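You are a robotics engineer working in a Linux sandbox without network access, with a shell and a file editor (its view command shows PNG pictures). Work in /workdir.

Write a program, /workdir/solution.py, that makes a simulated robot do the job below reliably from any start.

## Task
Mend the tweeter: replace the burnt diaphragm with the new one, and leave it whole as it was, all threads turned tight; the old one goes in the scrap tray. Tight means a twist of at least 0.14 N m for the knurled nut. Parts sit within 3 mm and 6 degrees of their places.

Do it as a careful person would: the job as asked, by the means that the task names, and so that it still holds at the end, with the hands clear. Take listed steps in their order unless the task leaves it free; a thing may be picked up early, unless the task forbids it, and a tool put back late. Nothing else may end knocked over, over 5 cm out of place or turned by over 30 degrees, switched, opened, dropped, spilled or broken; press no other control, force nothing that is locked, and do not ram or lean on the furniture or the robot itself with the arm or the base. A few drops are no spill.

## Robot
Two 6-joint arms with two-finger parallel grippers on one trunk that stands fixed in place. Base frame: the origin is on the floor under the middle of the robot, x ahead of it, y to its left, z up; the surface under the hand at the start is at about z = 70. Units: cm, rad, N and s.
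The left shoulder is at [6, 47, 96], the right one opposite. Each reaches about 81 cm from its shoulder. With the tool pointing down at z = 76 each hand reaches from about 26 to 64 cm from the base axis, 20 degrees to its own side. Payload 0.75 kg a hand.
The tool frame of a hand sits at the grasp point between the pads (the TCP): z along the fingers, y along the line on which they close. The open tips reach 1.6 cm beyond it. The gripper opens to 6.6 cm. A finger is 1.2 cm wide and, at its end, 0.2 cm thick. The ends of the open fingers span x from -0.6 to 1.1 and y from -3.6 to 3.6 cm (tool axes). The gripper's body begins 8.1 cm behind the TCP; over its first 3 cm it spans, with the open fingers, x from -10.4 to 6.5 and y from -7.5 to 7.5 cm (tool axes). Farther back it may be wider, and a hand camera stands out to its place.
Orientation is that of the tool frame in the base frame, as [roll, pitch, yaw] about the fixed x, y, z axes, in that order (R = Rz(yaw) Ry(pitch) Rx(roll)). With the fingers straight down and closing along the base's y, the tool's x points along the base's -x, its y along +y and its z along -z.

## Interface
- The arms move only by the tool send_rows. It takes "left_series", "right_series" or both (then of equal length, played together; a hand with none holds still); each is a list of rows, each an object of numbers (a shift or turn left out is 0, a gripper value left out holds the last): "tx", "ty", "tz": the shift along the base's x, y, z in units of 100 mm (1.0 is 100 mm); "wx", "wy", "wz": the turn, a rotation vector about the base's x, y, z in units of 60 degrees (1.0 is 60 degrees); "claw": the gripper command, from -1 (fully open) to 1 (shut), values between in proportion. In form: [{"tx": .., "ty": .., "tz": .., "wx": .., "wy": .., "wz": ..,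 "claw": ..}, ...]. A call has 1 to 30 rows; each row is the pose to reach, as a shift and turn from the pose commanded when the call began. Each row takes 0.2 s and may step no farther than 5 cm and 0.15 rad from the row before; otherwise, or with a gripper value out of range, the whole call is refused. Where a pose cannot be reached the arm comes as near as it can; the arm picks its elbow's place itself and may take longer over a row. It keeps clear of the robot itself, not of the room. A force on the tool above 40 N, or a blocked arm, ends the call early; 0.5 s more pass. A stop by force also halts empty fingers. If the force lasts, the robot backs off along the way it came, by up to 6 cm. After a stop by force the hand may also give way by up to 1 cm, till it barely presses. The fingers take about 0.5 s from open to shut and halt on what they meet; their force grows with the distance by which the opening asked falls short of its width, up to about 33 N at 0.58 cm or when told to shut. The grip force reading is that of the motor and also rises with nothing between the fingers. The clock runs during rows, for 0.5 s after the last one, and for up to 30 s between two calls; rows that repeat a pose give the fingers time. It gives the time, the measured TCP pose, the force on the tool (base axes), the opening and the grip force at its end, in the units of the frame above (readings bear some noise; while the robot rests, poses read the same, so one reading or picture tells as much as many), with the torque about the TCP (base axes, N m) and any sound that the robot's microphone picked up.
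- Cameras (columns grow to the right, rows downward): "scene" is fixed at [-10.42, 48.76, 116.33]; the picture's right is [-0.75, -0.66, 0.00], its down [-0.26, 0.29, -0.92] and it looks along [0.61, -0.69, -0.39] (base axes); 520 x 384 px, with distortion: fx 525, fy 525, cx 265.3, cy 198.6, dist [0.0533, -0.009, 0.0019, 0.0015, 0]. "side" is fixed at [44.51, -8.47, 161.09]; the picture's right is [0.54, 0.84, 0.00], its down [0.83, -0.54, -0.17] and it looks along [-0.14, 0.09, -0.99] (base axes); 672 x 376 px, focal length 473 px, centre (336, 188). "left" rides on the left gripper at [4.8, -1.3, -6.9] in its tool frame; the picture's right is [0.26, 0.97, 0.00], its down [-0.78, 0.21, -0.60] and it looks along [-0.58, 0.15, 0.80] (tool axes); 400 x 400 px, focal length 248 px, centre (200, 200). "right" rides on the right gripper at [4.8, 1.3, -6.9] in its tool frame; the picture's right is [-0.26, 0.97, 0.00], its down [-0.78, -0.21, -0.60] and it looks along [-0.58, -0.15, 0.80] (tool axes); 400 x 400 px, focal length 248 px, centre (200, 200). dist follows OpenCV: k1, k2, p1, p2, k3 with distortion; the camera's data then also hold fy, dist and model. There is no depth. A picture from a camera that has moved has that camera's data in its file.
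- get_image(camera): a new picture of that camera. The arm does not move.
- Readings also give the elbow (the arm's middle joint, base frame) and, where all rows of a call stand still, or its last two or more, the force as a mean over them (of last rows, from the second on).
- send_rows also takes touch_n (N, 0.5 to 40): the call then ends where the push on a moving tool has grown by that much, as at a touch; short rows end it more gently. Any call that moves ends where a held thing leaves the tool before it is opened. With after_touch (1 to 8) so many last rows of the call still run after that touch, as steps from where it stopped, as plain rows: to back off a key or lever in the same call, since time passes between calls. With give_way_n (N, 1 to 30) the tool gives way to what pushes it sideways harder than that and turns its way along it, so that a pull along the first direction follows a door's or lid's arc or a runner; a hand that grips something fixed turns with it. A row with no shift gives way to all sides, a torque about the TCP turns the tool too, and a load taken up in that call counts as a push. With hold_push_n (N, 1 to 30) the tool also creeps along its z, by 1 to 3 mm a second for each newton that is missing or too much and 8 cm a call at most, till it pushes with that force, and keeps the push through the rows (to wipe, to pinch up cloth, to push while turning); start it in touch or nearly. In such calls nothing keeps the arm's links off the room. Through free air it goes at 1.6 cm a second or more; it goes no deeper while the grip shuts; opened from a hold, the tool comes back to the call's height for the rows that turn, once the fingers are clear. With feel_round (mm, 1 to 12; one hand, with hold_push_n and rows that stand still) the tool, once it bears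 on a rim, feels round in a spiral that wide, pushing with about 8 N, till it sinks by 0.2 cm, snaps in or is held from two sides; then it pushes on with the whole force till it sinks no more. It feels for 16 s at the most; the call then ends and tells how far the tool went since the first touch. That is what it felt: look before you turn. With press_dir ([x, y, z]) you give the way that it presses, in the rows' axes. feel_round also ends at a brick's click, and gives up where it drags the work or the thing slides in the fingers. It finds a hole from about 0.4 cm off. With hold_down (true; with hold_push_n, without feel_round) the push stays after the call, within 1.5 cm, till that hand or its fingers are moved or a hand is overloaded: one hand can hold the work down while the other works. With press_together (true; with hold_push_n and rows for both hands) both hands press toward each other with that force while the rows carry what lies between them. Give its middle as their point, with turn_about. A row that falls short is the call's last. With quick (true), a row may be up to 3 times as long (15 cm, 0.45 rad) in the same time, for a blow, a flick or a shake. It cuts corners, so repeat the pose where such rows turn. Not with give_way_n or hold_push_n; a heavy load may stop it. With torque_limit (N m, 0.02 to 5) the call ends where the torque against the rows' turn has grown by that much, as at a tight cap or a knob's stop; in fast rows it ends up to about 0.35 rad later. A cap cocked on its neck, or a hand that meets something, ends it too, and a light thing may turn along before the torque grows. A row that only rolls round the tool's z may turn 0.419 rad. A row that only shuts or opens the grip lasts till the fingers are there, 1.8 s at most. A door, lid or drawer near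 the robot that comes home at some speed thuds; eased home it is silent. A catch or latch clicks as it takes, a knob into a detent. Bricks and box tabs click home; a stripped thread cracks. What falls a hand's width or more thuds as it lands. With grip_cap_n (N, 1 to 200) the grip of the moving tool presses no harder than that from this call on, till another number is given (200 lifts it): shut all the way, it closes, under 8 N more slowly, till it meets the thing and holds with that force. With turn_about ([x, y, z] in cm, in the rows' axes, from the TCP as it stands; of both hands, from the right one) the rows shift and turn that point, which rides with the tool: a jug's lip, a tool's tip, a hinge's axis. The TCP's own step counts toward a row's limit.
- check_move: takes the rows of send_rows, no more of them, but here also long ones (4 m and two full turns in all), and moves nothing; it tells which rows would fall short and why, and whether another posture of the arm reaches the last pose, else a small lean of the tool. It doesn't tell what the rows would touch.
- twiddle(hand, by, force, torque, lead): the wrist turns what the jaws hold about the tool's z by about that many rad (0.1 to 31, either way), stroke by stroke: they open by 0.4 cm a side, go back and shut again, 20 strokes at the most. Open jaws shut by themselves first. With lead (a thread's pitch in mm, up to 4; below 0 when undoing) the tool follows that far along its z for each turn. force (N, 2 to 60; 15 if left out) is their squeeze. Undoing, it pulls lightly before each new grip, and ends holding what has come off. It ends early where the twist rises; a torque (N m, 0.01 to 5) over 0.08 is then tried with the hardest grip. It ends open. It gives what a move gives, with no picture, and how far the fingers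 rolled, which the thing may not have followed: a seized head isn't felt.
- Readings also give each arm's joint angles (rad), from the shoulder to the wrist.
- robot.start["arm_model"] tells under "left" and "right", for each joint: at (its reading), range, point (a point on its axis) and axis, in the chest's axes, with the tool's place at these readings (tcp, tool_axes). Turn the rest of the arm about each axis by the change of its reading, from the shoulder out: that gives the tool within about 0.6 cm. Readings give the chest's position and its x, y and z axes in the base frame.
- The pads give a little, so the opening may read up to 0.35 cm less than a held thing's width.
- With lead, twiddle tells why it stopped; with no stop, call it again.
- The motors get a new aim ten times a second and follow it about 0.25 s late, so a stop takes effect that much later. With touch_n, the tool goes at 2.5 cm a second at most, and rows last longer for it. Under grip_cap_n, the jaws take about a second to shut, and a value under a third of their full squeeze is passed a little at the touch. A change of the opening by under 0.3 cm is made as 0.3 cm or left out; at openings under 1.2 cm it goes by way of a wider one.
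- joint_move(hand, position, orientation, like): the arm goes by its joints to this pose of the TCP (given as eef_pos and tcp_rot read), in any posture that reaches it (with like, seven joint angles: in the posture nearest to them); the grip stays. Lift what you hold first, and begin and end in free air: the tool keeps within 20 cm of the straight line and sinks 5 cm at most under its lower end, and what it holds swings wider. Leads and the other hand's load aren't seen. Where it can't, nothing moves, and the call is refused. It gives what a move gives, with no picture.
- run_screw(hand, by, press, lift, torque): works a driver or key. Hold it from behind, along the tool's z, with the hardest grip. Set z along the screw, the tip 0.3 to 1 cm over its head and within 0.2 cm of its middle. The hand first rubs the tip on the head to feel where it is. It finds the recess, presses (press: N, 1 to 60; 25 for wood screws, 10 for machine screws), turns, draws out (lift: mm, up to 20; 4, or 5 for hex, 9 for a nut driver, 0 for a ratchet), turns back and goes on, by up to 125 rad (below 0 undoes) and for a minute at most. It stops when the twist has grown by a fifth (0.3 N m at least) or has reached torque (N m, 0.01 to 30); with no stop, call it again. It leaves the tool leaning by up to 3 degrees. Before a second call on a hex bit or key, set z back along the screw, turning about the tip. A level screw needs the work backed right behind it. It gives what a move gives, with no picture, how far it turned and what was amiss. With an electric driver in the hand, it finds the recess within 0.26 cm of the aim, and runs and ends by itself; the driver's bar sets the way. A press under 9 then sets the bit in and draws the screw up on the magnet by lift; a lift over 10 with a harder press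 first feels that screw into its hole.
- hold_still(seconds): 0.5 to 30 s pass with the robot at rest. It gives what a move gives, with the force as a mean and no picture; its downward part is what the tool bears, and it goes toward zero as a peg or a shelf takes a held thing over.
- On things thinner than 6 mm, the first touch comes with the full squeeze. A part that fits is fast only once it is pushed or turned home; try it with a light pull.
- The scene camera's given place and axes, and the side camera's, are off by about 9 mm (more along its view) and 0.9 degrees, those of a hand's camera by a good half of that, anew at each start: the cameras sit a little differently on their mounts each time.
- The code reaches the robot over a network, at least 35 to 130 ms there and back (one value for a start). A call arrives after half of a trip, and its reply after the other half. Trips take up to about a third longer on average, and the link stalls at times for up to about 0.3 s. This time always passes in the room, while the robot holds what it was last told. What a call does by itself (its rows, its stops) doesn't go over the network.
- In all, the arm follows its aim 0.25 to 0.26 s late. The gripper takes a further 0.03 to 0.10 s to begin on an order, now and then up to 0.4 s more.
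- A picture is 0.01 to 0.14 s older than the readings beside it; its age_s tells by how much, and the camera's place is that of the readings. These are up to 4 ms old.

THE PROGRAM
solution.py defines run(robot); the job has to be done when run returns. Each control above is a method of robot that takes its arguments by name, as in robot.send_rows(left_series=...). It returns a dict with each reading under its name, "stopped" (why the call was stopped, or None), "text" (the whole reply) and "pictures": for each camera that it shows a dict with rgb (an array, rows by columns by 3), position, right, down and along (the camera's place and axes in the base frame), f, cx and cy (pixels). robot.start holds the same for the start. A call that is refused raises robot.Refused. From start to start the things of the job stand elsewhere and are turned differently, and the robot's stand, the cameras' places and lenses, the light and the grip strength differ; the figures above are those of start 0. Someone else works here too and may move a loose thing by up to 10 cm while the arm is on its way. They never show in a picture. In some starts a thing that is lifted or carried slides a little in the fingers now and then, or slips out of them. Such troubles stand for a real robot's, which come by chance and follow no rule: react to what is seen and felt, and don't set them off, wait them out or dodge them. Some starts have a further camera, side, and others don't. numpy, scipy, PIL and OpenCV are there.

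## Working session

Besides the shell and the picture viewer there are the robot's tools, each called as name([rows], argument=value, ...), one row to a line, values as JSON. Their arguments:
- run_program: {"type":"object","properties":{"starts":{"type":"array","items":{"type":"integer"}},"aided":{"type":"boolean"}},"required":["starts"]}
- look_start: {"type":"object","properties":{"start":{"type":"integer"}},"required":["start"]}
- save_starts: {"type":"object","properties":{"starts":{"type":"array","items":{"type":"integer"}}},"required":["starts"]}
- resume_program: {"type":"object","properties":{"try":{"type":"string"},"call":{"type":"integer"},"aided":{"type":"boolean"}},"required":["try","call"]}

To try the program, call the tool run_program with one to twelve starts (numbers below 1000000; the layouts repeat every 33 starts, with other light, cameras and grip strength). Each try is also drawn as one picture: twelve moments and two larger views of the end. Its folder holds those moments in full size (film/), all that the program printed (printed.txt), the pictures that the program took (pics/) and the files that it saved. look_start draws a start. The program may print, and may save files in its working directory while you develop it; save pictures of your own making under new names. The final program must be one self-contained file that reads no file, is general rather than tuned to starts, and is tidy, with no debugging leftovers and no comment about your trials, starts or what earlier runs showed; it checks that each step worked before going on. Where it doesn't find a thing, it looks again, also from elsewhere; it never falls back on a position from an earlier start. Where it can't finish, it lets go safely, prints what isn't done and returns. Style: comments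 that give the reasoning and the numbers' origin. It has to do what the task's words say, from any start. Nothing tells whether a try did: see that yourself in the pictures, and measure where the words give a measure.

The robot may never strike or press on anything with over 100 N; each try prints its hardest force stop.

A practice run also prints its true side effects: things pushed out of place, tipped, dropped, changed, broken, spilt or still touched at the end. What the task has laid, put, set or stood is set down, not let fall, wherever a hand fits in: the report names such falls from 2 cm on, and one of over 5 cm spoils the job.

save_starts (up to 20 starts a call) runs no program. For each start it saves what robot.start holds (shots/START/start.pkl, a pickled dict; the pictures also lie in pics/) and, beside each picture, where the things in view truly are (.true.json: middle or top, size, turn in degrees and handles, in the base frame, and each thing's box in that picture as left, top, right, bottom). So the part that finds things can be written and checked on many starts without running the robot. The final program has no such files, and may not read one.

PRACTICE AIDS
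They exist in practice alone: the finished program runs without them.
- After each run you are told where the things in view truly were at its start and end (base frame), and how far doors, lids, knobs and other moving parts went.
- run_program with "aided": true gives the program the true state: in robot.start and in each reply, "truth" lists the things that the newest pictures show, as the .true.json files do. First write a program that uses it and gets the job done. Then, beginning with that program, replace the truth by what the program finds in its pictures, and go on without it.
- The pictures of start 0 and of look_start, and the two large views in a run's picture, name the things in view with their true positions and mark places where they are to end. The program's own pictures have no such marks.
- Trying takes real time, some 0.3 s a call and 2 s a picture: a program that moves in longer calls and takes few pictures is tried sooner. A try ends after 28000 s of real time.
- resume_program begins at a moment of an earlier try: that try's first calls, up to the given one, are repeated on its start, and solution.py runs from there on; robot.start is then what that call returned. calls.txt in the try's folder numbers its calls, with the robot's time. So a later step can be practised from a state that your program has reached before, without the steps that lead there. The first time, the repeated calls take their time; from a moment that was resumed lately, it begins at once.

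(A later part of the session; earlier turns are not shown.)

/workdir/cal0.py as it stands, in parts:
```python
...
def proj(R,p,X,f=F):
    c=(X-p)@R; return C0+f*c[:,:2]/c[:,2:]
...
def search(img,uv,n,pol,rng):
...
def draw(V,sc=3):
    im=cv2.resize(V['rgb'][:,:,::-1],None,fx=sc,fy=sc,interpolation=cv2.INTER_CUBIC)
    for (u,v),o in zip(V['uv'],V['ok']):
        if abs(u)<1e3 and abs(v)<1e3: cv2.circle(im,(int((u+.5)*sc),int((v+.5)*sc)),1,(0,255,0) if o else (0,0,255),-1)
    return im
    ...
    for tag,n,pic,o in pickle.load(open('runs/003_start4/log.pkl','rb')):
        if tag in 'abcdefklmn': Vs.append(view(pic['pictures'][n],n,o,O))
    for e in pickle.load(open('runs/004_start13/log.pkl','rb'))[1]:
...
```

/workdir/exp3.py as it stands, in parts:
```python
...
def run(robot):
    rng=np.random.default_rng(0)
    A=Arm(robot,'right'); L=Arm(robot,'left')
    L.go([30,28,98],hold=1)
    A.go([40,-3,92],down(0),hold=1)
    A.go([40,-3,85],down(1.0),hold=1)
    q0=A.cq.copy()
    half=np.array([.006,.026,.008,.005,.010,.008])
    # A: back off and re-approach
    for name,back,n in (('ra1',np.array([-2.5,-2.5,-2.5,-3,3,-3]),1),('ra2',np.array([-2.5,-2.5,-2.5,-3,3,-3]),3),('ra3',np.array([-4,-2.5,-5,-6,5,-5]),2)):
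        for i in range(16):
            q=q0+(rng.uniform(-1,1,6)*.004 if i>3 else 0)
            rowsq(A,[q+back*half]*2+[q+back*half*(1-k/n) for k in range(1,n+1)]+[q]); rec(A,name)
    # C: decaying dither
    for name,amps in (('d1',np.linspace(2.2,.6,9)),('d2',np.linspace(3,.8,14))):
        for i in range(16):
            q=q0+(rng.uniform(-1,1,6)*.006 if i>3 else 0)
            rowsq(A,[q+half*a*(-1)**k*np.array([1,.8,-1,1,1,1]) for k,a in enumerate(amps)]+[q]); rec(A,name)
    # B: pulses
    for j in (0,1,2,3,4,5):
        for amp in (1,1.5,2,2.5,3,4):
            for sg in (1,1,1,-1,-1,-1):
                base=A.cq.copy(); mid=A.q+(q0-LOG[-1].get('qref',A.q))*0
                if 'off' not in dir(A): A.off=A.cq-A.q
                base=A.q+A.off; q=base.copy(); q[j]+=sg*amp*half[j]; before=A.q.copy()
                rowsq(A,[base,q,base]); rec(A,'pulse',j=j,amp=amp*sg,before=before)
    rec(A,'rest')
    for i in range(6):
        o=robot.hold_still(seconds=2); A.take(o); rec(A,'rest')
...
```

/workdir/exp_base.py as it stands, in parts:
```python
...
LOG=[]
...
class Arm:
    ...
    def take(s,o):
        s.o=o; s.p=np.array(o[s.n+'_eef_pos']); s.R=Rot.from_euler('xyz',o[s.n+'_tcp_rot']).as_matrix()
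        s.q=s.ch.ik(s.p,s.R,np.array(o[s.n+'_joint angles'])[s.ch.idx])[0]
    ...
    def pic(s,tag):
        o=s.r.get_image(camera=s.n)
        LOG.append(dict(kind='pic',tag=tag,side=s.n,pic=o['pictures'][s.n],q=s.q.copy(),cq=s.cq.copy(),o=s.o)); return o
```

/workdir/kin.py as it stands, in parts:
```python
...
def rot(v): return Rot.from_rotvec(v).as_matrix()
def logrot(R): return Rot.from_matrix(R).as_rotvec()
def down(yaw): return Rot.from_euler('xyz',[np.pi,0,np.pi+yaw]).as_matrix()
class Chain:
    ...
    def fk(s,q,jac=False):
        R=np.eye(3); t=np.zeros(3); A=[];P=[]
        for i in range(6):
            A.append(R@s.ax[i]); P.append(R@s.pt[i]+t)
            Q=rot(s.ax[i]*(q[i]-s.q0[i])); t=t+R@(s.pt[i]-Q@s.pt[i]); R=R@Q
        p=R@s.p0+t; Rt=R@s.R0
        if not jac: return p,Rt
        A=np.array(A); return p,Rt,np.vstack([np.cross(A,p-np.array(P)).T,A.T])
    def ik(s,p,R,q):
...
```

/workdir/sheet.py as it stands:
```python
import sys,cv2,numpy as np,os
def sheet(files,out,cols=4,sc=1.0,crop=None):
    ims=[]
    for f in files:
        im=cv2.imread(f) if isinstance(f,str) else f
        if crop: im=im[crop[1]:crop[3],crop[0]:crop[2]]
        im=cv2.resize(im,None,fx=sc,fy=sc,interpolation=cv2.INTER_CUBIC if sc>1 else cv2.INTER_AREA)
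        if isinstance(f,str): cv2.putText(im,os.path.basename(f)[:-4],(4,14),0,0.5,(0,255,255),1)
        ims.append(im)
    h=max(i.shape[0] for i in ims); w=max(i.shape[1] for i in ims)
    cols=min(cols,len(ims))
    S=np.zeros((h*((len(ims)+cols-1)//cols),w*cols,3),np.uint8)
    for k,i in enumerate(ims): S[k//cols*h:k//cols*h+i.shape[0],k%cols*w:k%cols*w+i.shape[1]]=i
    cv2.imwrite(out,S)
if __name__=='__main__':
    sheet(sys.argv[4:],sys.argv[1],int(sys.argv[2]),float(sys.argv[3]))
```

run_program(starts=[13])

```text
start 13: the program crashed; ended at 59 s after 36 calls; force stops 0; side effects: none; picture: runs/005_start13/film.png
truly, at the start (base frame, cm): new diaphragm middle [37.8, -21.6, 72.0], turned 17.0 degrees; black back cover middle [38.5, -2.0, 76.0], turned -90.0 degrees; knurled nut middle [38.5, 1.0, 77.5], turned -90.0 degrees; knurled nut middle [38.5, -5.0, 77.5], turned -90.0 degrees; burnt diaphragm middle [38.5, -2.0, 75.2], turned -90.0 degrees; scrap top [39.5, 13.0, 71.6], turned -90.0 degrees; scrap tray middle [39.5, 13.0, 72.6], turned -90.0 degrees; driver magnet middle [38.5, -2.0, 74.6], turned -90.0 degrees; tweeter leaflet middle [56.0, -2.0, 84.5], turned -90.0 degrees; small yellow t-shirt middle [36.2, -42.1, 72.6], its own corners (two of the hem, then the upper outer ends) [[38.0, -42.9, 70.1], [34.6, -37.1, 70.1], [32.4, -33.4, 70.5], [42.8, -49.4, 70.1]], the middle of its top edge [36.1, -30.6, 70.1], 24% lying open; service board middle [46.0, -2.0, 71.0], turned -90.0 degrees; paint brush middle [61.0, -38.0, 70.8], turned 5.0 degrees
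truly, at the end (base frame, cm): new diaphragm middle [37.8, -21.6, 72.0], turned 17.0 degrees; black back cover middle [38.5, -2.0, 76.0], turned -90.0 degrees; knurled nut middle [38.5, 1.0, 77.5], turned -90.0 degrees; knurled nut middle [38.5, -5.0, 77.5], turned -90.0 degrees; burnt diaphragm middle [38.5, -2.0, 75.2], turned -90.0 degrees; scrap top [39.5, 13.0, 71.6], turned -90.0 degrees; driver magnet middle [38.5, -2.0, 74.6], turned -90.0 degrees; service board middle [46.0, -2.0, 71.0], turned -90.0 degrees; tweeter leaflet middle [56.0, -2.0, 84.5], turned -90.0 degrees; scrap tray middle [39.5, 13.0, 72.6], turned -90.0 degrees; small yellow t-shirt middle [36.2, -42.1, 72.6], its own corners (two of the hem, then the upper outer ends) [[38.0, -42.9, 70.1], [34.6, -37.1, 70.1], [32.4, -33.4, 70.5], [42.8, -49.4, 70.1]], the middle of its top edge [36.1, -30.6, 70.1], 24% lying open; paint brush middle [61.0, -38.0, 70.8], turned 5.0 degrees
l  t 2.0 p [29.98 28.05 98.12] lag mrad [  2  -4   8  -2 -14   2] F [4.8, -4.8, 2.3] None
r  t 4.3 p [40.05 -3.26 92.  ] lag mrad [  2   8 -15   4   5   1] F [-8.6, -11.4, -2.4] None
r  t 6.7 p [39.91 -3.13 85.33] lag mrad [  5  14 -16 -13   6   2] F [-0.2, 0.7, 1.9] None
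Traceback (most recent call last):
  File "solution.py", line 79, in run
    rowsq(A,[q+back*half]*2+[q+back*half*(1-k/n) for k in range(1,n+1)]+[q]); rec(A,name)
    ~~~~~^^^^^^^^^^^^^^^^^^^^^^^^^^^^^^^^^^^^^^^^^^^^^^^^^^^^^^^^^^^^^^^^^^^
  File "solution.py", line 64, in rowsq
    o=A.r.send_rows(**{A.n+'_series':rows},**kw); A.cp,A.cR=p,R; A.cq=np.array(q); A.take(o); o.pop('truth',None)
Refused: row 1 steps farther than a row can; nothing moved
```

```bash
cd /workdir; sed -i 's/np.array(\[-4,-2.5,-5,-6,5,-5\])/np.array([-3,-2.2,-3,-5,4,-4])/; s/np.linspace(2.2,.6,9)/np.linspace(1.8,.6,9)/; s/np.linspace(3,.8,14)/np.linspace(2.1,.8,14)/; s/for amp in (1,1.5,2,2.5,3,4)/for amp in ((1,1.3,1.6,2,2.4) if j==1 else (1,1.5,2,2.5,3,4))/' exp3.py; sed -i 's/rowsq(A,\[q+back\*half\]\*2/rowsq(A,[q+back*half*.5]+[q+back*half]*2/' exp3.py; cat kin.py exp_base.py exp3.py > solution.py
```

```text
(no output)
```

run_program(starts=[13], aided=true)

```text
start 13: the program ran to its end; ended at 477 s after 299 calls; force stops 0; side effects: none; picture: runs/006_start13/film.png
truly, at the start (base frame, cm): new diaphragm middle [37.8, -21.6, 72.0], turned 17.0 degrees; black back cover middle [38.5, -2.0, 76.0], turned -90.0 degrees; knurled nut middle [38.5, 1.0, 77.5], turned -90.0 degrees; knurled nut middle [38.5, -5.0, 77.5], turned -90.0 degrees; burnt diaphragm middle [38.5, -2.0, 75.2], turned -90.0 degrees; scrap top [39.5, 13.0, 71.6], turned -90.0 degrees; scrap tray middle [39.5, 13.0, 72.6], turned -90.0 degrees; driver magnet middle [38.5, -2.0, 74.6], turned -90.0 degrees; tweeter leaflet middle [56.0, -2.0, 84.5], turned -90.0 degrees; small yellow t-shirt middle [36.2, -42.1, 72.6], its own corners (two of the hem, then the upper outer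 ends) [[38.0, -42.9, 70.1], [34.6, -37.1, 70.1], [32.4, -33.4, 70.5], [42.8, -49.4, 70.1]], the middle of its top edge [36.1, -30.6, 70.1], 24% lying open; service board middle [46.0, -2.0, 71.0], turned -90.0 degrees; paint brush middle [61.0, -38.0, 70.8], turned 5.0 degrees
truly, at the end (base frame, cm): new diaphragm middle [37.8, -21.6, 72.0], turned 17.0 degrees; black back cover middle [38.5, -2.0, 76.0], turned -90.0 degrees; knurled nut middle [38.5, 1.0, 77.5], turned -90.0 degrees; knurled nut middle [38.5, -5.0, 77.5], turned -90.0 degrees; burnt diaphragm middle [38.5, -2.0, 75.2], turned -90.0 degrees; scrap top [39.5, 13.0, 71.6], turned -90.0 degrees; scrap tray middle [39.5, 13.0, 72.6], turned -90.0 degrees; tweeter leaflet middle [56.0, -2.0, 84.5], turned -90.0 degrees; driver magnet middle [38.5, -2.0, 74.6], turned -90.0 degrees; service board middle [46.0, -2.0, 71.0], turned -90.0 degrees
l  t 2.0 p [29.98 28.05 98.12] lag mrad [  2  -4   8  -2 -14   2] F [4.8, -4.8, 2.3] None
r  t 4.3 p [40.05 -3.26 92.  ] lag mrad [  2   8 -15   4   5   1] F [-8.6, -11.4, -2.4] None
r  t 6.7 p [39.91 -3.13 85.33] lag mrad [  5  14 -16 -13   6   2] F [-0.2, 0.7, 1.9] None
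```

```bash
cd /workdir; python3 -c "
from kin import *
import pickle
st,L=pickle.load(open('runs/006_start13/log.pkl','rb'))
np.set_printoptions(precision=2,suppress=True,linewidth=200)
ch=Chain(st,'right')
for t in ('ra1','ra2','ra3','d1','d2'):
    E=[e for e in L if e['tag']==t]
    lag=np.array([e['cq']-e['q'] for e in E])*1000; dp=np.array([e['p']-ch.fk(e['cq'])[0] for e in E])*10
    print(t,'lag mean',lag.mean(0),'sd same',lag[1:4].std(0),'sd var',lag[4:].std(0),'| mm sd same',dp[1:4].std(0),'var',dp[4:].std(0))
for j in range(6):
    E=[e for e in L if e['tag']=='pulse' and e['j']==j]
    print(j,[(e['amp'],round(1000*(e['q']-e['before'])[j])) for e in E])
for e in L:
    if e['tag']=='rest': print(e['p'],e['o']['time'],e['o']['right_joint angles'])
"
```

```text
ra1 lag mean [  9.98  14.31 -13.36 -12.08   4.6   15.28] sd same [0.82 0.36 1.09 3.34 1.25 1.55] sd var [ 1.56  5.52 10.93  1.75  6.16  3.8 ] | mm sd same [0.26 0.12 0.45] var [1.22 0.96 0.69]
ra2 lag mean [  7.86  14.8  -16.47 -12.66   6.4   10.96] sd same [1.17 3.34 4.79 1.92 3.86 0.97] sd var [1.32 2.52 6.16 1.62 4.4  3.32] | mm sd same [0.62 0.64 0.75] var [0.81 0.93 1.27]
ra3 lag mean [  6.97  12.72 -12.57 -11.48   4.95  10.48] sd same [1.05 3.18 6.48 1.04 2.81 0.47] sd var [1.03 1.93 3.61 2.35 3.05 2.  ] | mm sd same [0.34 0.92 0.16] var [0.78 0.55 0.68]
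d1 lag mean [  5.16 -10.09 -17.13 -13.32   4.67   7.81] sd same [1.87 0.62 4.11 1.92 3.97 2.22] sd var [0.99 2.26 3.19 1.01 3.32 1.65] | mm sd same [0.56 0.5  0.9 ] var [0.63 0.62 1.53]
d2 lag mean [  5.31  -9.68 -24.41 -12.64  11.18   7.87] sd same [1.58 2.13 1.76 0.59 1.83 1.55] sd var [1.21 2.59 4.07 1.45 3.37 2.32] | mm sd same [0.91 0.56 0.99] var [0.49 1.06 2.27]
0 [(1, 1), (1, 0), (1, 0), (-1, -2), (-1, -3), (-1, -2), (1.5, 2), (1.5, 2), (1.5, 2), (-1.5, -3), (-1.5, -2), (-1.5, -3), (2, 2), (2, 4), (2, 2), (-2, -2), (-2, -4), (-2, -4), (2.5, 2), (2.5, 2), (2.5, 3), (-2.5, -5), (-2.5, 0), (-2.5, -4), (3, 6), (3, 5), (3, 6), (-3, -6), (-3, -2), (-3, -4), (4, 3), (4, 5), (4, 5), (-4, -3), (-4, -4), (-4, -2)]
1 [(1, -1), (1, 0), (1, 0), (-1, -1), (-1, 0), (-1, -1), (1.3, 2), (1.3, 0), (1.3, 2), (-1.3, -6), (-1.3, -1), (-1.3, -3), (1.6, 10), (1.6, 1), (1.6, 9), (-1.6, -3), (-1.6, -8), (-1.6, -4), (2, 9), (2, 15), (2, 14), (-2, -10), (-2, -5), (-2, -8), (2.4, 13), (2.4, 17), (2.4, 22), (-2.4, -19), (-2.4, -16), (-2.4, -22)]
2 [(1, 1), (1, -2), (1, 0), (-1, 5), (-1, -1), (-1, -14), (1.5, -6), (1.5, -13), (1.5, -4), (-1.5, -9), (-1.5, -7), (-1.5, -20), (2, -3), (2, -8), (2, -12), (-2, -20), (-2, -2), (-2, -14), (2.5, -6), (2.5, -7), (2.5, 4), (-2.5, -8), (-2.5, -16), (-2.5, -8), (3, 6), (3, 4), (3, -7), (-3, -8), (-3, -3), (-3, -6), (4, 11), (4, 0), (4, 12), (-4, -11), (-4, -19), (-4, -20)]
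3 [(1, 4), (1, 2), (1, 4), (-1, 1), (-1, 0), (-1, -1), (1.5, 4), (1.5, 4), (1.5, 4), (-1.5, 1), (-1.5, 0), (-1.5, 2), (2, 4), (2, 2), (2, 4), (-2, 0), (-2, 1), (-2, 0), (2.5, 4), (2.5, 4), (2.5, 4), (-2.5, 4), (-2.5, -2), (-2.5, 2), (3, 5), (3, 4), (3, 10), (-3, 1), (-3, -3), (-3, 1), (4, 9), (4, 8), (4, 7), (-4, 0), (-4, 1), (-4, -1)]
4 [(1, 6), (1, 13), (1, 16), (-1, 6), (-1, 45), (-1, -5), (1.5, 23), (1.5, 13), (1.5, -23), (-1.5, -9), (-1.5, 21), (-1.5, 1), (2, -48), (2, 30), (2, -22), (-2, -9), (-2, 57), (-2, -51), (2.5, -16), (2.5, 2), (2.5, -19), (-2.5, -24), (-2.5, -27), (-2.5, -10), (3, 34), (3, 45), (3, -13), (-3, 26), (-3, 3), (-3, -33), (4, -27), (4, 37), (4, -8), (-4, -30), (-4, -14), (-4, 3)]
5 [(1, 6), (1, -4), (1, -5), (-1, 2), (-1, 18), (-1, -16), (1.5, 3), (1.5, 5), (1.5, 12), (-1.5, -5), (-1.5, -16), (-1.5, -10), (2, 7), (2, -4), (2, 3), (-2, -7), (-2, -7), (-2, -10), (2.5, -3), (2.5, 7), (2.5, 8), (-2.5, -9), (-2.5, -3), (-2.5, -7), (3, 5), (3, 12), (3, 18), (-3, -5), (-3, -1), (-3, 15), (4, -1), (4, 12), (4, -5), (-4, -13), (-4, -14), (-4, 10)]
[40.61  8.98 95.11] 460.7 [0.895, 1.077, 0.0, 0.255, 0.414, 1.433, -0.305]
[40.64  8.98 95.  ] 463.3 [0.895, 1.086, 0.0, 0.243, 0.414, 1.44, -0.304]
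[40.64  8.98 95.01] 465.9 [0.895, 1.086, 0.0, 0.239, 0.414, 1.44, -0.304]
[40.65  8.99 95.01] 468.6 [0.895, 1.087, 0.0, 0.239, 0.414, 1.44, -0.304]
[40.65  8.99 94.99] 471.2 [0.895, 1.087, 0.0, 0.237, 0.414, 1.44, -0.304]
[40.66  8.99 94.97] 473.8 [0.895, 1.089, 0.0, 0.236, 0.414, 1.442, -0.304]
[40.64  8.99 94.94] 476.5 [0.895, 1.089, 0.0, 0.236, 0.414, 1.442, -0.304]
```

```bash
cd /workdir; cat > exp4.py <<'E'
def rows_of(A,qs):
    rows=[]
    for q in qs:
        p,R=A.ch.fk(q); a=(p-A.cp)/10; b=logrot(R@A.cR.T)/(np.pi/3)
        rows.append(dict(zip(('tx','ty','tz','wx','wy','wz'),map(float,np.r_[a,b]))))
    A.cp,A.cR=p,R; A.cq=np.array(q)
    return rows
def both(robot,arms,qss,tag,**k):
    b=[(A.cq.copy(),A.q.copy()) for A in arms]
    o=robot.send_rows(**{A.n+'_series':rows_of(A,qs) for A,qs in zip(arms,qss)}); o.pop('truth',None)
    for A,(c0,q0) in zip(arms,b):
        A.take(o); LOG.append(dict(tag=tag,side=A.n,cq=A.cq.copy(),q=A.q.copy(),cq0=c0,q0=q0,o=o,**k))
def run(robot):
    rng=np.random.default_rng(0)
    arms=[Arm(robot,'right'),Arm(robot,'left')]
    for A,s in zip(arms,(-1,1)):
        print(A.o[A.n+'_tcp_rot'])
        o=robot.joint_move(hand=A.n,position=[34,s*22,95],orientation=[np.pi,0,np.pi]); A.take(o)
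        A.cp=np.array([34.,s*22,95]); A.cR=down(0); A.cq=A.ch.ik(A.cp,A.cR,A.q)[0]
        print(o['time'],A.p,np.round(1000*(A.cq-A.q)))
    for reach,az,yaw in ((40,-.9,0),(48,-.6,1.2),(54,-.3,0),(58,-.3,-1.2),(58,-.3,1.2)):
        Q=[]
        for A,s in zip(arms,(-1,1)):
            p=np.array([6+reach*np.cos(az),s*(47+reach*np.sin(az)),86]); 
            if reach<45: p[2]=88
            Q.append(A.ch.ik(p,down(-s*yaw),A.cq)[0])
        n=int(max(np.abs(q-A.cq).max() for q,A in zip(Q,arms))/.07)+4; n=min(n,29)
        both(robot,arms,[[A.cq+(q-A.cq)*min(1,k/n) for k in range(1,n+2)] for q,A in zip(Q,arms)],'big')
        for i in range(14):
            d=rng.choice([-1,1],6)*rng.uniform(.6,1,6)*[.02,.04,.04,.035,.04,.04]
            both(robot,arms,[[A.cq+(q+d-A.cq)*min(1,k/3) for k in range(1,5)] for q,A in zip(Q,arms)],'rnd')
        if reach in (48,54):
          for j in (0,2,3,4,5):
            half=[.005,.026,.010,.005,.008,.008]
            # find the band's middle
            mid=[]
            for sg in (1,-1):
                d=np.zeros(6); d[j]=sg*3*half[j]
                both(robot,arms,[[q+d]*3 for q in Q],'edge',j=j); mid.append([A.cq[j]-A.q[j] for A in arms])
            mid=np.mean(mid,0)
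            for amp in (1.5,2.2,3,4.5):
                for sg in (1,1,1,-1,-1,-1):
                    S=[]
                    for A,m in zip(arms,mid):
                        base=A.cq.copy(); base[j]=A.q[j]+m; q=base.copy(); q[j]+=sg*amp*half[j]; S.append([base,q,base])
                    both(robot,arms,S,'pulse',j=j,amp=amp*sg*half[j])
    pickle.dump((robot.start,LOG),open('log.pkl','wb'))
E
cat kin.py exp_base.py exp4.py > solution.py
```

```text
(no output)
```

run_program(starts=[2,9], aided=true)

```text
start 2: the program crashed; ended at 297 s after 230 calls; force stops 0; side effects: none; picture: runs/007_start2/film.png
truly, at the start (base frame, cm): new diaphragm middle [39.2, -7.3, 72.0], turned -97.0 degrees; black back cover middle [43.5, 8.0, 76.0], turned -90.0 degrees; knurled nut middle [43.5, 11.0, 77.5], turned -90.0 degrees; knurled nut middle [43.5, 5.0, 77.5], turned -90.0 degrees; burnt diaphragm middle [43.5, 8.0, 75.2], turned -90.0 degrees; scrap top [44.5, 23.0, 71.6], turned -90.0 degrees; scrap tray middle [44.5, 23.0, 72.6], turned -90.0 degrees; driver magnet middle [43.5, 8.0, 74.6], turned -90.0 degrees; tweeter leaflet middle [61.0, 8.0, 84.5], turned -90.0 degrees; service board middle [51.0, 8.0, 71.0], turned -90.0 degrees; small yellow t-shirt middle [41.2, -32.1, 72.6], its own corners (two of the hem, then the upper outer ends) [[43.0, -32.9, 70.1], [39.6, -27.0, 70.1], [37.4, -23.4, 70.5], [47.8, -39.4, 70.1]], the middle of its top edge [41.1, -20.6, 70.1], 24% lying open
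truly, at the end (base frame, cm): new diaphragm middle [39.2, -7.3, 72.0], turned -97.0 degrees; black back cover middle [43.5, 8.0, 76.0], turned -90.0 degrees; knurled nut middle [43.5, 11.0, 77.5], turned -90.0 degrees; knurled nut middle [43.5, 5.0, 77.5], turned -90.0 degrees; burnt diaphragm middle [43.5, 8.0, 75.2], turned -90.0 degrees; scrap top [44.5, 23.0, 71.6], turned -90.0 degrees; small yellow t-shirt middle [41.2, -32.1, 72.6], its own corners (two of the hem, then the upper outer ends) [[43.0, -32.9, 70.1], [39.6, -27.0, 70.1], [37.4, -23.4, 70.5], [47.8, -39.4, 70.1]], the middle of its top edge [41.1, -20.6, 70.1], 24% lying open; paint brush middle [66.0, -28.0, 70.8], turned 5.0 degrees; tweeter leaflet middle [61.6, 8.7, 84.5], turned -94.0 degrees; fourth rim clip of the small front guard middle [74.7, -47.3, 77.9], turned to 70.0 degrees (shut 0.0, open 70.0); scrap tray middle [44.5, 23.0, 72.6], turned -90.0 degrees; service board middle [51.0, 8.0, 71.0], turned -90.0 degrees; washing up bowl middle [89.0, 14.0, 77.5], turned -90.0 degrees; driver magnet middle [43.5, 8.0, 74.6], turned -90.0 degrees; black sling bag middle [63.1, -74.6, 72.2]
truly, parts that move: fourth rim clip of the small front guard turns from 0 (shut) to 70 (open) degrees: 70 at the start, 70 to 70 on the way, 70 at the end
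[-3.131, -0.005, -3.14]
1.6 [ 33.93 -21.95  93.67] [ -1. -39.   4.  -2.  -4.   1.]
[3.137, -0.012, 3.14]
2.6 [34.11 22.15 93.8 ] [  6. -36.   5.  -2.  -6.   7.]
Traceback (most recent call last):
  File "solution.py", line 97, in run
    both(robot,arms,[[q+d]*3 for q in Q],'edge',j=j); mid.append([A.cq[j]-A.q[j] for A in arms])
    ~~~~^^^^^^^^^^^^^^^^^^^^^^^^^^^^^^^^^^^^^^^^^^^^
  File "solution.py", line 68, in both
    o=robot.send_rows(**{A.n+'_series':rows_of(A,qs) for A,qs in zip(arms,qss)}); o.pop('truth',None)
Refused: row 1 steps farther than a row can; nothing moved

start 9: the program ran to its end; ended at 444 s after 337 calls; force stops 0; side effects: none; picture: runs/007_start9/film.png
truly, at the start (base frame, cm): new diaphragm middle [41.0, -18.4, 72.0], turned -18.0 degrees; black back cover middle [43.5, -2.0, 76.0], turned -90.0 degrees; knurled nut middle [43.5, 1.0, 77.5], turned -90.0 degrees; knurled nut middle [43.5, -5.0, 77.5], turned -90.0 degrees; burnt diaphragm middle [43.5, -2.0, 75.2], turned -90.0 degrees; scrap top [44.5, 13.0, 71.6], turned -90.0 degrees; scrap tray middle [44.5, 13.0, 72.6], turned -90.0 degrees; small yellow t-shirt middle [41.2, -42.1, 72.6], its own corners (two of the hem, then the upper outer ends) [[43.0, -42.9, 70.1], [39.6, -37.0, 70.1], [37.4, -33.4, 70.5], [47.8, -49.4, 70.1]], the middle of its top edge [41.1, -30.6, 70.1], 24% lying open; driver magnet middle [43.5, -2.0, 74.6], turned -90.0 degrees; tweeter leaflet middle [61.0, -2.0, 84.5], turned -90.0 degrees; service board middle [51.0, -2.0, 71.0], turned -90.0 degrees; paint brush middle [66.0, -38.0, 70.8], turned 5.0 degrees; sponge middle [78.8, -24.0, 71.6]
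truly, at the end (base frame, cm): new diaphragm middle [41.0, -18.4, 72.0], turned -18.0 degrees; black back cover middle [43.5, -2.0, 76.0], turned -90.0 degrees; knurled nut middle [43.5, 1.0, 77.5], turned -90.0 degrees; knurled nut middle [43.5, -5.0, 77.5], turned -90.0 degrees; burnt diaphragm middle [43.5, -2.0, 75.2], turned -90.0 degrees; scrap top [44.5, 13.0, 71.6], turned -90.0 degrees; paint brush middle [66.0, -38.0, 70.8], turned 5.0 degrees; sponge middle [78.8, -24.0, 71.6]; scrap tray middle [44.5, 13.0, 72.6], turned -90.0 degrees; small yellow t-shirt middle [41.2, -42.1, 72.6], its own corners (two of the hem, then the upper outer ends) [[43.0, -42.9, 70.1], [39.6, -37.0, 70.1], [37.4, -33.4, 70.5], [47.8, -49.4, 70.1]], the middle of its top edge [41.1, -30.6, 70.1], 24% lying open; tweeter leaflet middle [59.1, -2.4, 84.5], turned -97.0 degrees; service board middle [51.0, -2.0, 71.0], turned -90.0 degrees; driver magnet middle [43.5, -2.0, 74.6], turned -90.0 degrees; washing up bowl middle [89.0, 4.0, 77.5], turned -90.0 degrees
truly, parts that move: third rim clip of the small front guard turns from 0 (shut) to 70 (open) degrees: 70 at the start, 70 to 70 on the way, 70 at the end
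[-3.133, -0.009, -3.14]
1.1 [ 34.15 -22.08  93.72] [  3. -36.   3.   2.   1.   5.]
[3.135, -0.007, 3.14]
2.4 [33.94 22.   93.73] [ -1. -36.   3.  -0.  -4.  -2.]
```

```bash
cd /workdir; python3 -c "
from kin import *
import pickle
st,L=pickle.load(open('runs/007_start9/log.pkl','rb'))
np.set_printoptions(precision=0,suppress=True,linewidth=200)
for side in ('right','left'):
    E=[e for e in L if e['side']==side]; blocks=[]
    for e in E:
        if e['tag']=='big': blocks.append([])
        blocks[-1].append(e)
    for b in blocks:
        R=[e for e in b if e['tag']=='rnd']; dq=np.array([e['q']-e['q0'] for e in R]); lag=np.array([e['cq']-e['q'] for e in R])*1000
        s=''
        for j in range(6):
            P=lag[dq[:,j]>.008,j];M=lag[dq[:,j]<-.008,j]
            s+=f' | {P.mean():4.0f}({P.std():2.0f}) {M.mean():4.0f}({M.std():2.0f})' if len(P) and len(M) else ' | ---'
        print(side[0],np.round(b[0]['cq']*100),s)
        for j in (0,2,3,4,5):
            P=[e for e in b if e['tag']=='pulse' and e['j']==j]
            if P: print('    j',j,' '.join((f\"[{1000*e['amp']:.0f}]\" if i%3==0 else '')+f\" {1000*(e['q']-e['q0'])[j]:.0f}\" for i,e in enumerate(P)))
"
```

```text
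r [ 90.  28. 182.   0. 104.  90.]  |    1( 1)   -5( 1) |   -1( 1)  -38( 1) |    2( 3)  -16( 4) |    5( 1)   -1( 2) |    5( 3)   -3( 5) |    1( 4)   -2( 2)
r [ 60.  55. 145.  -0. 114. -60.]  |    2( 1)   -2( 1) |   -6( 4)  -47( 2) |    6( 5)  -14( 4) |    3( 1)   -3( 1) |    0( 2)   -3( 6) |    3( 4)   -5( 4)
    j 0 [8] -0  -0  1 [-8] -4  -3  -4 [11] 1  0  0 [-11] -4  -7  -5 [15] -1  0  1 [-15] -5  -6  -8 [22] -3  -1  -0 [-22] -6  -5  -8
    j 2 [15] 1  1  1 [-15] -3  -1  -0 [22] 1  8  7 [-22] -5  -10  -11 [30] 0  5  6 [-30] -13  -8  -5 [45] 6  6  6 [-45] -21  -7  -17
    j 3 [8] -0  -0  0 [-8] -2  0  0 [11] -1  2  2 [-11] -2  -2  -2 [15] 6  1  5 [-15] -0  -3  -3 [22] 6  7  3 [-22] -1  -2  -0
    j 4 [12] 3  8  -1 [-12] -1  -0  -2 [18] 11  9  12 [-18] 3  1  -5 [24] 6  2  10 [-24] -5  -8  0 [36] 5  11  5 [-36] 1  -1  -3
    j 5 [12] -0  -1  -3 [-12] -8  -7  -9 [18] -3  1  -1 [-18] -10  -5  -9 [24] -7  -2  2 [-24] -11  -12  -6 [36] 5  6  -2 [-36] -8  -13  -17
r [ 30.  76. 107.   0. 131.  30.]  |    4( 1)   -2( 1) |   -8( 1)  -52( 3) |    5( 5)  -10( 7) |    6( 2)   -4( 1) |    5( 3)   -6( 6) |    5( 4)   -6( 5)
    j 0 [8] 2  2  2 [-8] -1  -2  -4 [11] 1  1  3 [-11] -6  -4  -4 [15] 3  3  2 [-15] -5  -5  -7 [22] 2  1  1 [-22] -7  -4  -7
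    j 2 [15] 2  3  0 [-15] -9  -5  -2 [22] 3  13  -1 [-22] -4  -8  -5 [30] 11  5  7 [-30] -8  -4  -7 [45] -2  7  8 [-45] -8  -0  -3
    j 3 [8] 1  -1  -1 [-8] 0  2  -2 [11] 2  3  1 [-11] -4  -7  -3 [15] -0  4  4 [-15] -7  -9  -7 [22] 5  3  3 [-22] -10  -8  -8
    j 4 [12] 3  10  11 [-12] -1  2  -1 [18] 8  9  13 [-18] -6  -3  1 [24] 10  19  9 [-24] -1  0  -2 [36] 6  11  8 [-36] -0  2  -3
    j 5 [12] 4  5  4 [-12] -4  -6  -5 [18] 5  5  4 [-18] -4  -3  -5 [24] 6  8  1 [-24] -0  -4  -4 [36] 3  5  7 [-36] -6  -5  -5
r [ 30.  97.  68.   0. 150. 150.]  |    4( 0)   -1( 1) |  -10( 4)  -55( 3) |   -0( 2)   -6(10) |    5( 2)   -2( 2) |   -1( 2)   -8( 3) |    8( 2)   -2( 4)
r [ 30.  97.  68.  -0. 150. -90.]  |    6( 1)   -1( 1) |  -18( 6)  -56(10) |    3( 2)   -4(21) |    6( 1)   -1( 2) |   -9( 7)   -6( 9) |    7( 1)   -3( 3)
l [ 90.  28. 182.   0. 104.  90.]  |    3( 2)   -1( 1) |   -2( 2)  -41( 2) |    2( 2)  -14( 4) |    1( 2)   -1( 1) |    5( 3)   -4( 3) |    3( 5)   -2( 4)
l [ 60.  55. 145.  -0. 114. -60.]  |    2( 1)   -1( 2) |   -5( 2)  -47( 2) |    1( 3)  -11( 2) |    3( 3)   -1( 1) |    7( 3)   -4( 4) |    2( 4)   -2( 4)
    j 0 [8] 2  2  2 [-8] -2  -2  -3 [11] 4  2  2 [-11] -1  0  -2 [15] -1  1  3 [-15] -0  -3  -3 [22] 3  2  3 [-22] -2  -2  -5
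    j 2 [15] 2  1  -2 [-15] -1  -1  -4 [22] 3  4  7 [-22] -10  -9  -11 [30] 15  5  5 [-30] -2  -4  -9 [45] 3  2  6 [-45] -14  -4  -15
    j 3 [8] 0  -1  2 [-8] -2  -0  -0 [11] 2  2  0 [-11] -0  -0  0 [15] 1  3  8 [-15] -5  -6  -1 [22] 4  3  5 [-22] -5  -11  -8
    j 4 [12] 7  -0  2 [-12] -2  -3  -6 [18] 6  4  1 [-18] -4  -0  -0 [24] 7  2  4 [-24] -2  -5  -1 [36] 5  9  9 [-36] 0  -10  -7
    j 5 [12] 2  4  1 [-12] -1  1  1 [18] -1  8  4 [-18] -5  -5  -2 [24] 5  5  9 [-24] -5  -6  -5 [36] 4  4  12 [-36] -3  -8  -8
l [ 30.  76. 107.   0. 131.  30.]  |    2( 1)   -2( 0) |   -8( 3)  -53( 3) |    8( 3)   -5( 5) |    2( 1)   -1( 1) |   -0( 4)  -13( 4) |    3( 2)   -2( 2)
    j 0 [8] 0  1  2 [-8] -5  -3  -4 [11] 2  2  1 [-11] -2  -5  -3 [15] 6  2  1 [-15] -2  -5  -4 [22] 6  6  1 [-22] -1  -5  -2
    j 2 [15] 4  2  -3 [-15] -2  1  -2 [22] -1  1  3 [-22] -2  0  1 [30] 13  12  14 [-30] -7  -4  1 [45] 4  11  13 [-45] -5  -4  -1
    j 3 [8] -1  2  0 [-8] -2  -2  -2 [11] 0  -0  -0 [-11] 1  -2  -0 [15] 3  5  6 [-15] -3  -6  -0 [22] 4  5  10 [-22] -7  -8  -10
    j 4 [12] 6  4  6 [-12] 6  -4  2 [18] 3  8  11 [-18] -5  -6  -3 [24] 9  14  7 [-24] 1  3  -5 [36] 9  9  17 [-36] -7  1  -6
    j 5 [12] 8  1  1 [-12] -2  -1  -6 [18] 8  7  2 [-18] -1  -3  -8 [24] 5  4  6 [-24] 3  -0  4 [36] 5  7  7 [-36] 2  -9  4
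l [ 30.  97.  68.   0. 150. 150.]  |    3( 0)   -2( 1) |   -6( 3)  -58( 6) |   -9( 4)   -3( 6) |    4( 1)   -4( 1) |    2( 6)   -7( 6) |    3( 3)   -3( 2)
l [ 30.  97.  68.  -0. 150. -90.]  |    2( 1)   -1( 0) |   -7( 7)  -54( 5) |  -13( 2)  -13(12) |    7( 2)   -1( 2) |    2( 4)   -0( 9) |    4( 1)   -5( 2)
```

```bash
cd /workdir; python3 -c "
import pickle,cv2,numpy as np
from sheet import sheet
st,L=pickle.load(open('runs/004_start13/log.pkl','rb'))
P=[e for e in L if e['kind']=='pic' and e['tag']=='claw']
print([e['o'][e['side']+'_gripper_width'] for e in P])
def g(e):
    im=(255*(e['pic']['rgb'][:,:,::-1]/255.)**0.5).astype(np.uint8); im=cv2.resize(im,None,fx=2,fy=2,interpolation=cv2.INTER_CUBIC)
    for k in range(0,400,50):
        cv2.putText(im,str(k),(2*k,795),0,.4,(0,255,255),1); cv2.putText(im,str(k),(0,2*k+5),0,.4,(0,255,255),1)
    return im[150:]
sheet([g(P[i]) for i in (0,2,3,5)],'v/a.png',2,1)
"
```

```text
[6.61, 5.0, 3.29, 2.11, 1.01, 0.0, 6.61, 6.61, 5.0, 3.29, 2.11, 1.01, 0.0, 6.61]
```

View /workdir/v/a.png

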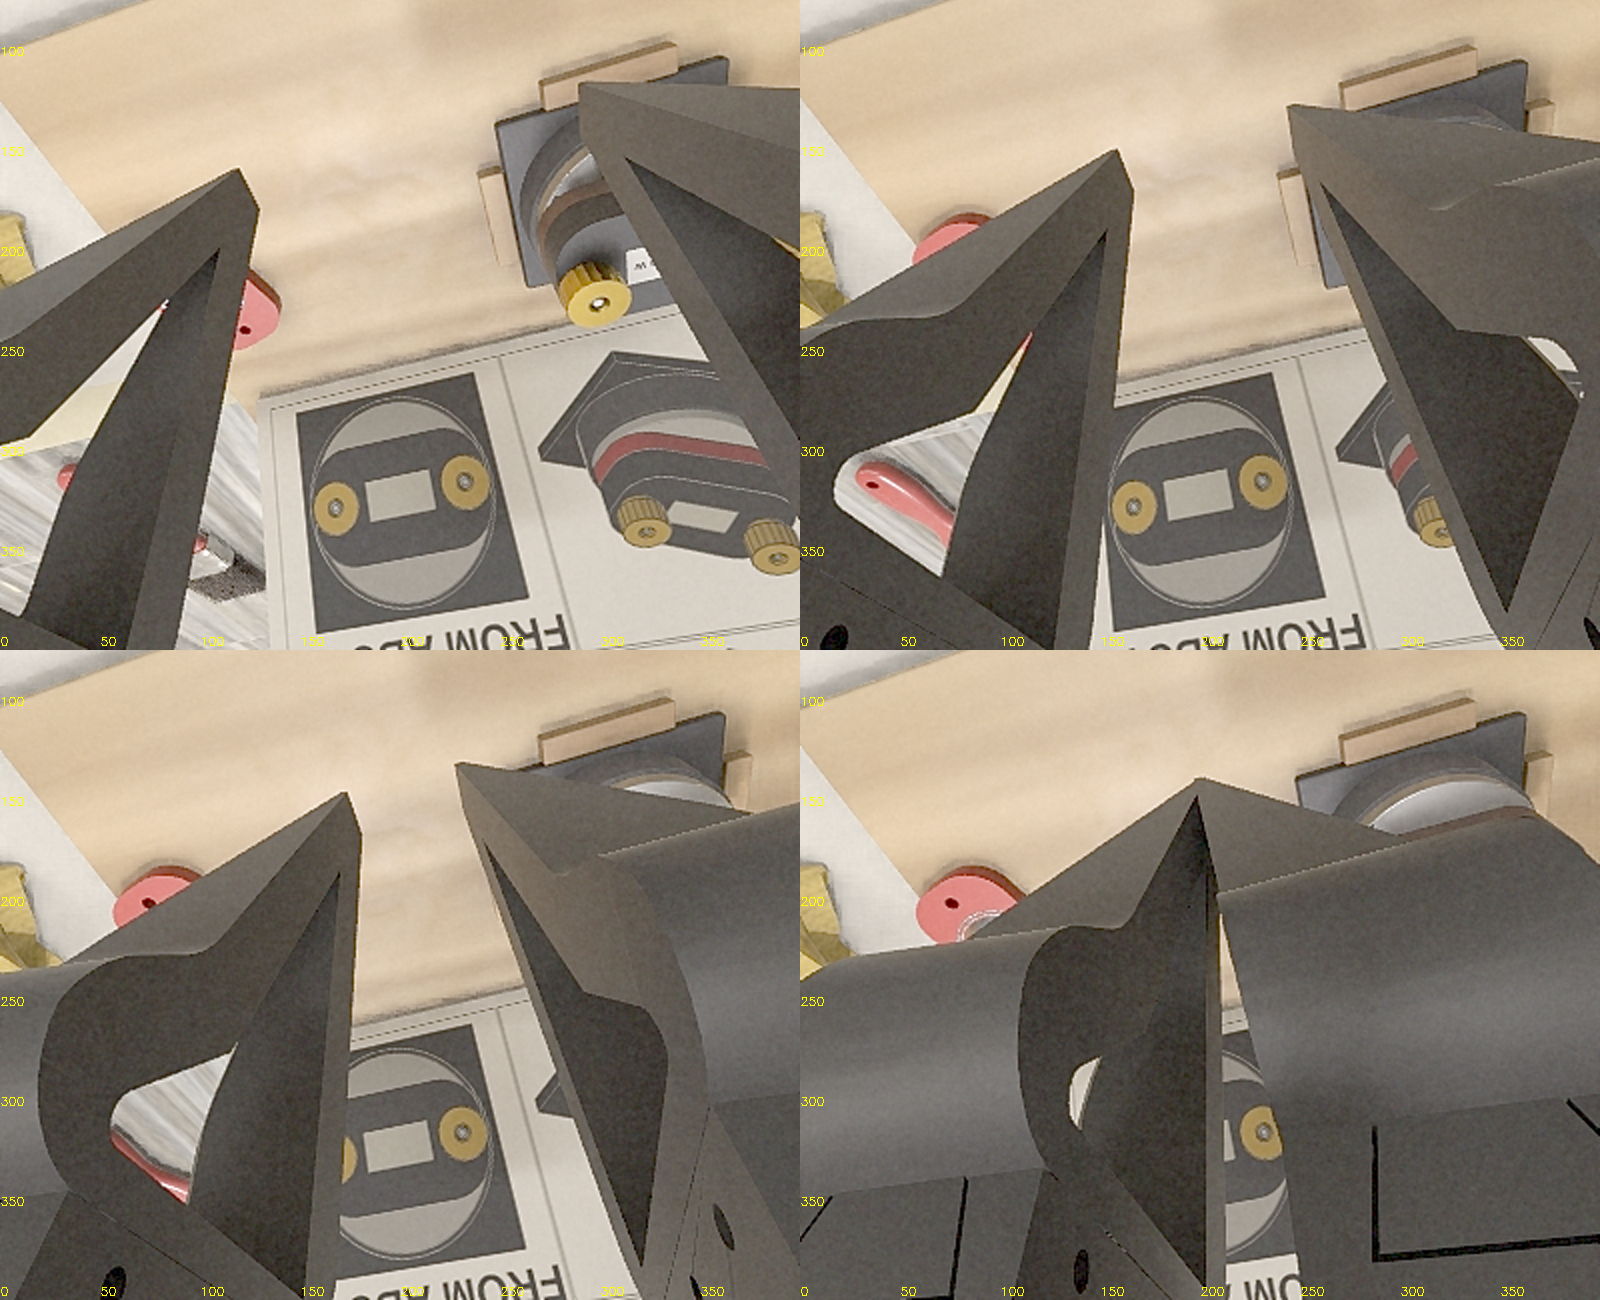

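```bash
cd /workdir; cat > cal2.py <<'E'
from cal0 import *
def mount(side):
    s=1 if side=='right' else -1
    p=np.array([4.8,1.3*s,-6.9]); 
    R=np.array([[-.256*s,.9667,0],[-.7776,-.2066*s,-.597],[-.5775,-.153*s,.802]]).T
    return Rot.from_matrix(R).as_matrix(),p
HE={'right':np.r_[np.radians([-0.071,-0.43,0.059]),-0.266,-0.347,0.359],'left':np.r_[np.radians([0.286,0.118,-0.293]),-0.257,0.4,0.25]}
def cam(side,h):
    R,p=mount(side); return rot(h[:3])@R,p+h[3:]
def verts(g,w,s):
    # outer front vertex, inner front vertex, inner back vertex, far end of outer front edge, far end of inner back edge
    V=np.array([[g[0],g[1],g[2]],[g[3],g[4],g[2]],[g[5],g[4],g[2]],[g[6],g[7],-2.],[g[8],g[9],-3.]])
    V[:,1]=s*(V[:,1]+w/2); return V
obs=[(6.61,-1,(118.5,159),(129,179.5),(40,218),(88,399)),(6.61,1,(289.5,116),(290,140.5),(399,119),(399,311)),(3.29,-1,(158,150),(166.5,170),(20,226),(143,399)),(3.29,1,(243.5,127),(247,150),(399,146),(343,399)),(2.11,-1,(172,146),(180.5,167),(31,230),(168,399)),(2.11,1,(228,132),(232,155),(375,156),(319,399))]
R,p=cam('right',HE['right'])
def dl(a,b,c):
    t=(b-a)/np.linalg.norm(b-a); return t[0]*(c[1]-a[1])-t[1]*(c[0]-a[0])
def f0(g):
    r=[]
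    for w,s,A,B,C,E in obs:
        u=proj(R,p,verts(g,w,s)); r+=[*(u[0]-A),*(u[2]-B),dl(u[0],u[3],C),dl(u[2],u[4],E)]
    return np.r_[r,g[3]-g[0],(g[1]-g[4]-.1)*3]
s=least_squares(f0,[.45,.1,1.55,.45,0,-.45,1.8,1,-1.8,.2],loss='soft_l1'); g=s.x; print(g,np.abs(s.fun).mean())
def fmodel(g,w):
    P=[];T=[];N=[]
    for s in (1,-1):
        V=verts(g,w,s)
        for a,b,n,k,lo,hi in ((0,3,(0,0,1),14,.06,.9),(1,2,(0,0,1),6,.15,.85),(2,4,(-1,0,0),16,.05,.95)):
            for t in np.linspace(lo,hi,k): P.append(V[a]+t*(V[b]-V[a])); T.append(V[b]-V[a]); N.append(V[[0,2,3,4]].mean(0))
    return np.array(P),np.array(T),np.array(N)
def fmatch(V,g,h,rng):
    R,p=cam(V['side'],h); P,T,Cn=fmodel(g,V['w']); uv=proj(R,p,P); t=proj(R,p,P+.001*T)-uv
    n=np.c_[t[:,1],-t[:,0]]; n/=np.linalg.norm(n,axis=1)[:,None]; n*=np.sign(((uv-proj(R,p,Cn))*n).sum(1))[:,None]
    off,mag=search(V['img'],uv,n,np.ones(len(uv)),rng)
    V.update(uv=uv,n=n,tg=uv+off[:,None]*n,ok=((uv>4)&(uv<395)).all(1)&(mag>8))
def fres(V,g,h):
    R,p=cam(V['side'],h); return ((proj(R,p,fmodel(g,V['w'])[0])-V['tg'])*V['n']).sum(1)[V['ok']]
def mk(pic,side,w,key): return dict(rgb=pic['rgb'],img=cv2.GaussianBlur(pic['rgb'].astype(np.float32),(0,0),.6),side=side,w=w,key=key)
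Vs=[];H={}
st,L=pickle.load(open('runs/004_start13/log.pkl','rb'))
for e in L:
    if e['kind']=='pic' and e['tag']=='claw' and e['o'][e['side']+'_gripper_width']>1.5: Vs.append(mk(e['pic'],e['side'],e['o'][e['side']+'_gripper_width'],(13,e['side'])))
for k in range(33):
    d=pickle.load(open(f'shots/{k}/start.pkl','rb'))
    for side in ('left','right'):
        Vs.append(mk(d['pictures'][side],side,d[side+'_gripper_width'],(k,side))); H[(k,side)]=HE[side].copy() if k==13 else np.zeros(6)
sig=np.r_[[.008]*3,[.3]*3]
for key in H:
    W=[V for V in Vs if V['key']==key]
    for rng in ((25,18,12,8,5,3,2) if key[0]!=13 else (4,3,2)):
        for V in W: fmatch(V,g,H[key],rng)
        h=H[key]
        for _ in range(4):
            r=np.concatenate([fres(V,g,h) for V in W]); J=np.array([(np.concatenate([fres(V,g,h+1e-5*e) for V in W])-r)/1e-5 for e in np.eye(6)]).T
            sc=max(.7,rng/3); w=1/(1+(r/sc)**2)/sc**2/4
            h=h-np.linalg.solve(J.T@(J*w[:,None])+np.diag(sig**-2),J.T@(w*r)+h/sig**2)
        H[key]=h
keys=list(H)
for it in range(6):
    n=10+6*len(keys); A=np.zeros((n,n)); b=np.zeros(n); allr=[]
    for V in Vs:
        h=H[V['key']]; fmatch(V,g,h,2.5); r=fres(V,g,h); allr.append(np.median(np.abs(r)))
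        J=np.array([(fres(V,g+1e-4*e,h)-r)/1e-4 for e in np.eye(10)]+[(fres(V,g,h+1e-5*e)-r)/1e-5 for e in np.eye(6)]).T
        w=1/(1+(r/.4)**2)/.5**2; i=np.r_[0:10,10+6*keys.index(V['key'])+np.arange(6)]
        A[np.ix_(i,i)]+=J.T@(J*w[:,None]); b[i]+=J.T@(w*r)
    for k,key in enumerate(keys):
        i=10+6*k+np.arange(6); A[i,i]+=sig**-2; b[i]+=H[key]/sig**2
        if key[0]==13:
            s2=np.array([.001,.001,1,.02,.02,9]); A[i,i]+=s2**-2; b[i]+=(H[key]-HE[key[1]])/s2**2
    A[:10,:10]+=np.eye(10)*10
    d=-np.linalg.solve(A,b); g=g+d[:10]
    for k,key in enumerate(keys): H[key]=H[key]+d[10+6*k:16+6*k]
    print(g,np.median(allr),np.sort(allr)[-4:])
for side in ('left','right'):
    X=np.array([H[k] for k in keys if k[1]==side]); X[:,:3]*=57.3; print(side,'mean',X.mean(0),'sd',X.std(0),'13:',H[(13,side)]*[57.3,57.3,57.3,1,1,1])
print('post sd',np.sqrt(np.diag(np.linalg.inv(A)))[10:16]*[57.3,57.3,57.3,1,1,1])
from sheet import sheet
sheet([draw(Vs[i],2)[150:] for i in (0,3,7,20)],'v/a.png',2)
E
time python3 cal2.py
```

```text
[ 0.834  0.035  2.327  0.834  0.017 -0.121  1.811  1.779 -1.939  0.505] 1.2053893314371313
[ 0.872  0.151  1.876  0.834 -0.004 -0.108  1.676  1.792 -1.824  0.462] 0.2395369373261843 [0.386 0.472 0.504 1.027]
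[ 0.872  0.201  1.83   0.834 -0.009 -0.103  1.667  1.806 -1.812  0.458] 0.09512510150670964 [0.293 0.295 0.512 0.787]
[ 0.873  0.208  1.821  0.834 -0.01  -0.101  1.668  1.802 -1.807  0.455] 0.08781337924299887 [0.27  0.284 0.408 0.689]
[ 0.874  0.209  1.818  0.834 -0.011 -0.101  1.668  1.797 -1.806  0.455] 0.08071138337254952 [0.256 0.274 0.358 0.678]
[ 0.874  0.208  1.816  0.834 -0.011 -0.101  1.668  1.796 -1.806  0.454] 0.08286166936160505 [0.255 0.277 0.361 0.63 ]
[ 0.873  0.21   1.815  0.834 -0.011 -0.101  1.668  1.794 -1.806  0.454] 0.08126552775502552 [0.252 0.303 0.409 0.604]
left mean [ 0.098 -0.027 -0.033 -0.058  0.009  0.094] sd [0.276 0.213 0.312 0.289 0.337 0.381] 13: [ 0.29   0.086 -0.331 -0.287  0.393  0.185]
right mean [-0.017  0.067  0.044  0.063  0.04  -0.094] sd [0.218 0.253 0.37  0.434 0.281 0.456] 13: [-0.056 -0.419 -0.145 -0.237 -0.352 -0.144]
post sd [0.125 0.151 0.102 0.02  0.025 0.04 ]
real	0m17.854s
user	0m17.606s
sys	0m0.392s
```

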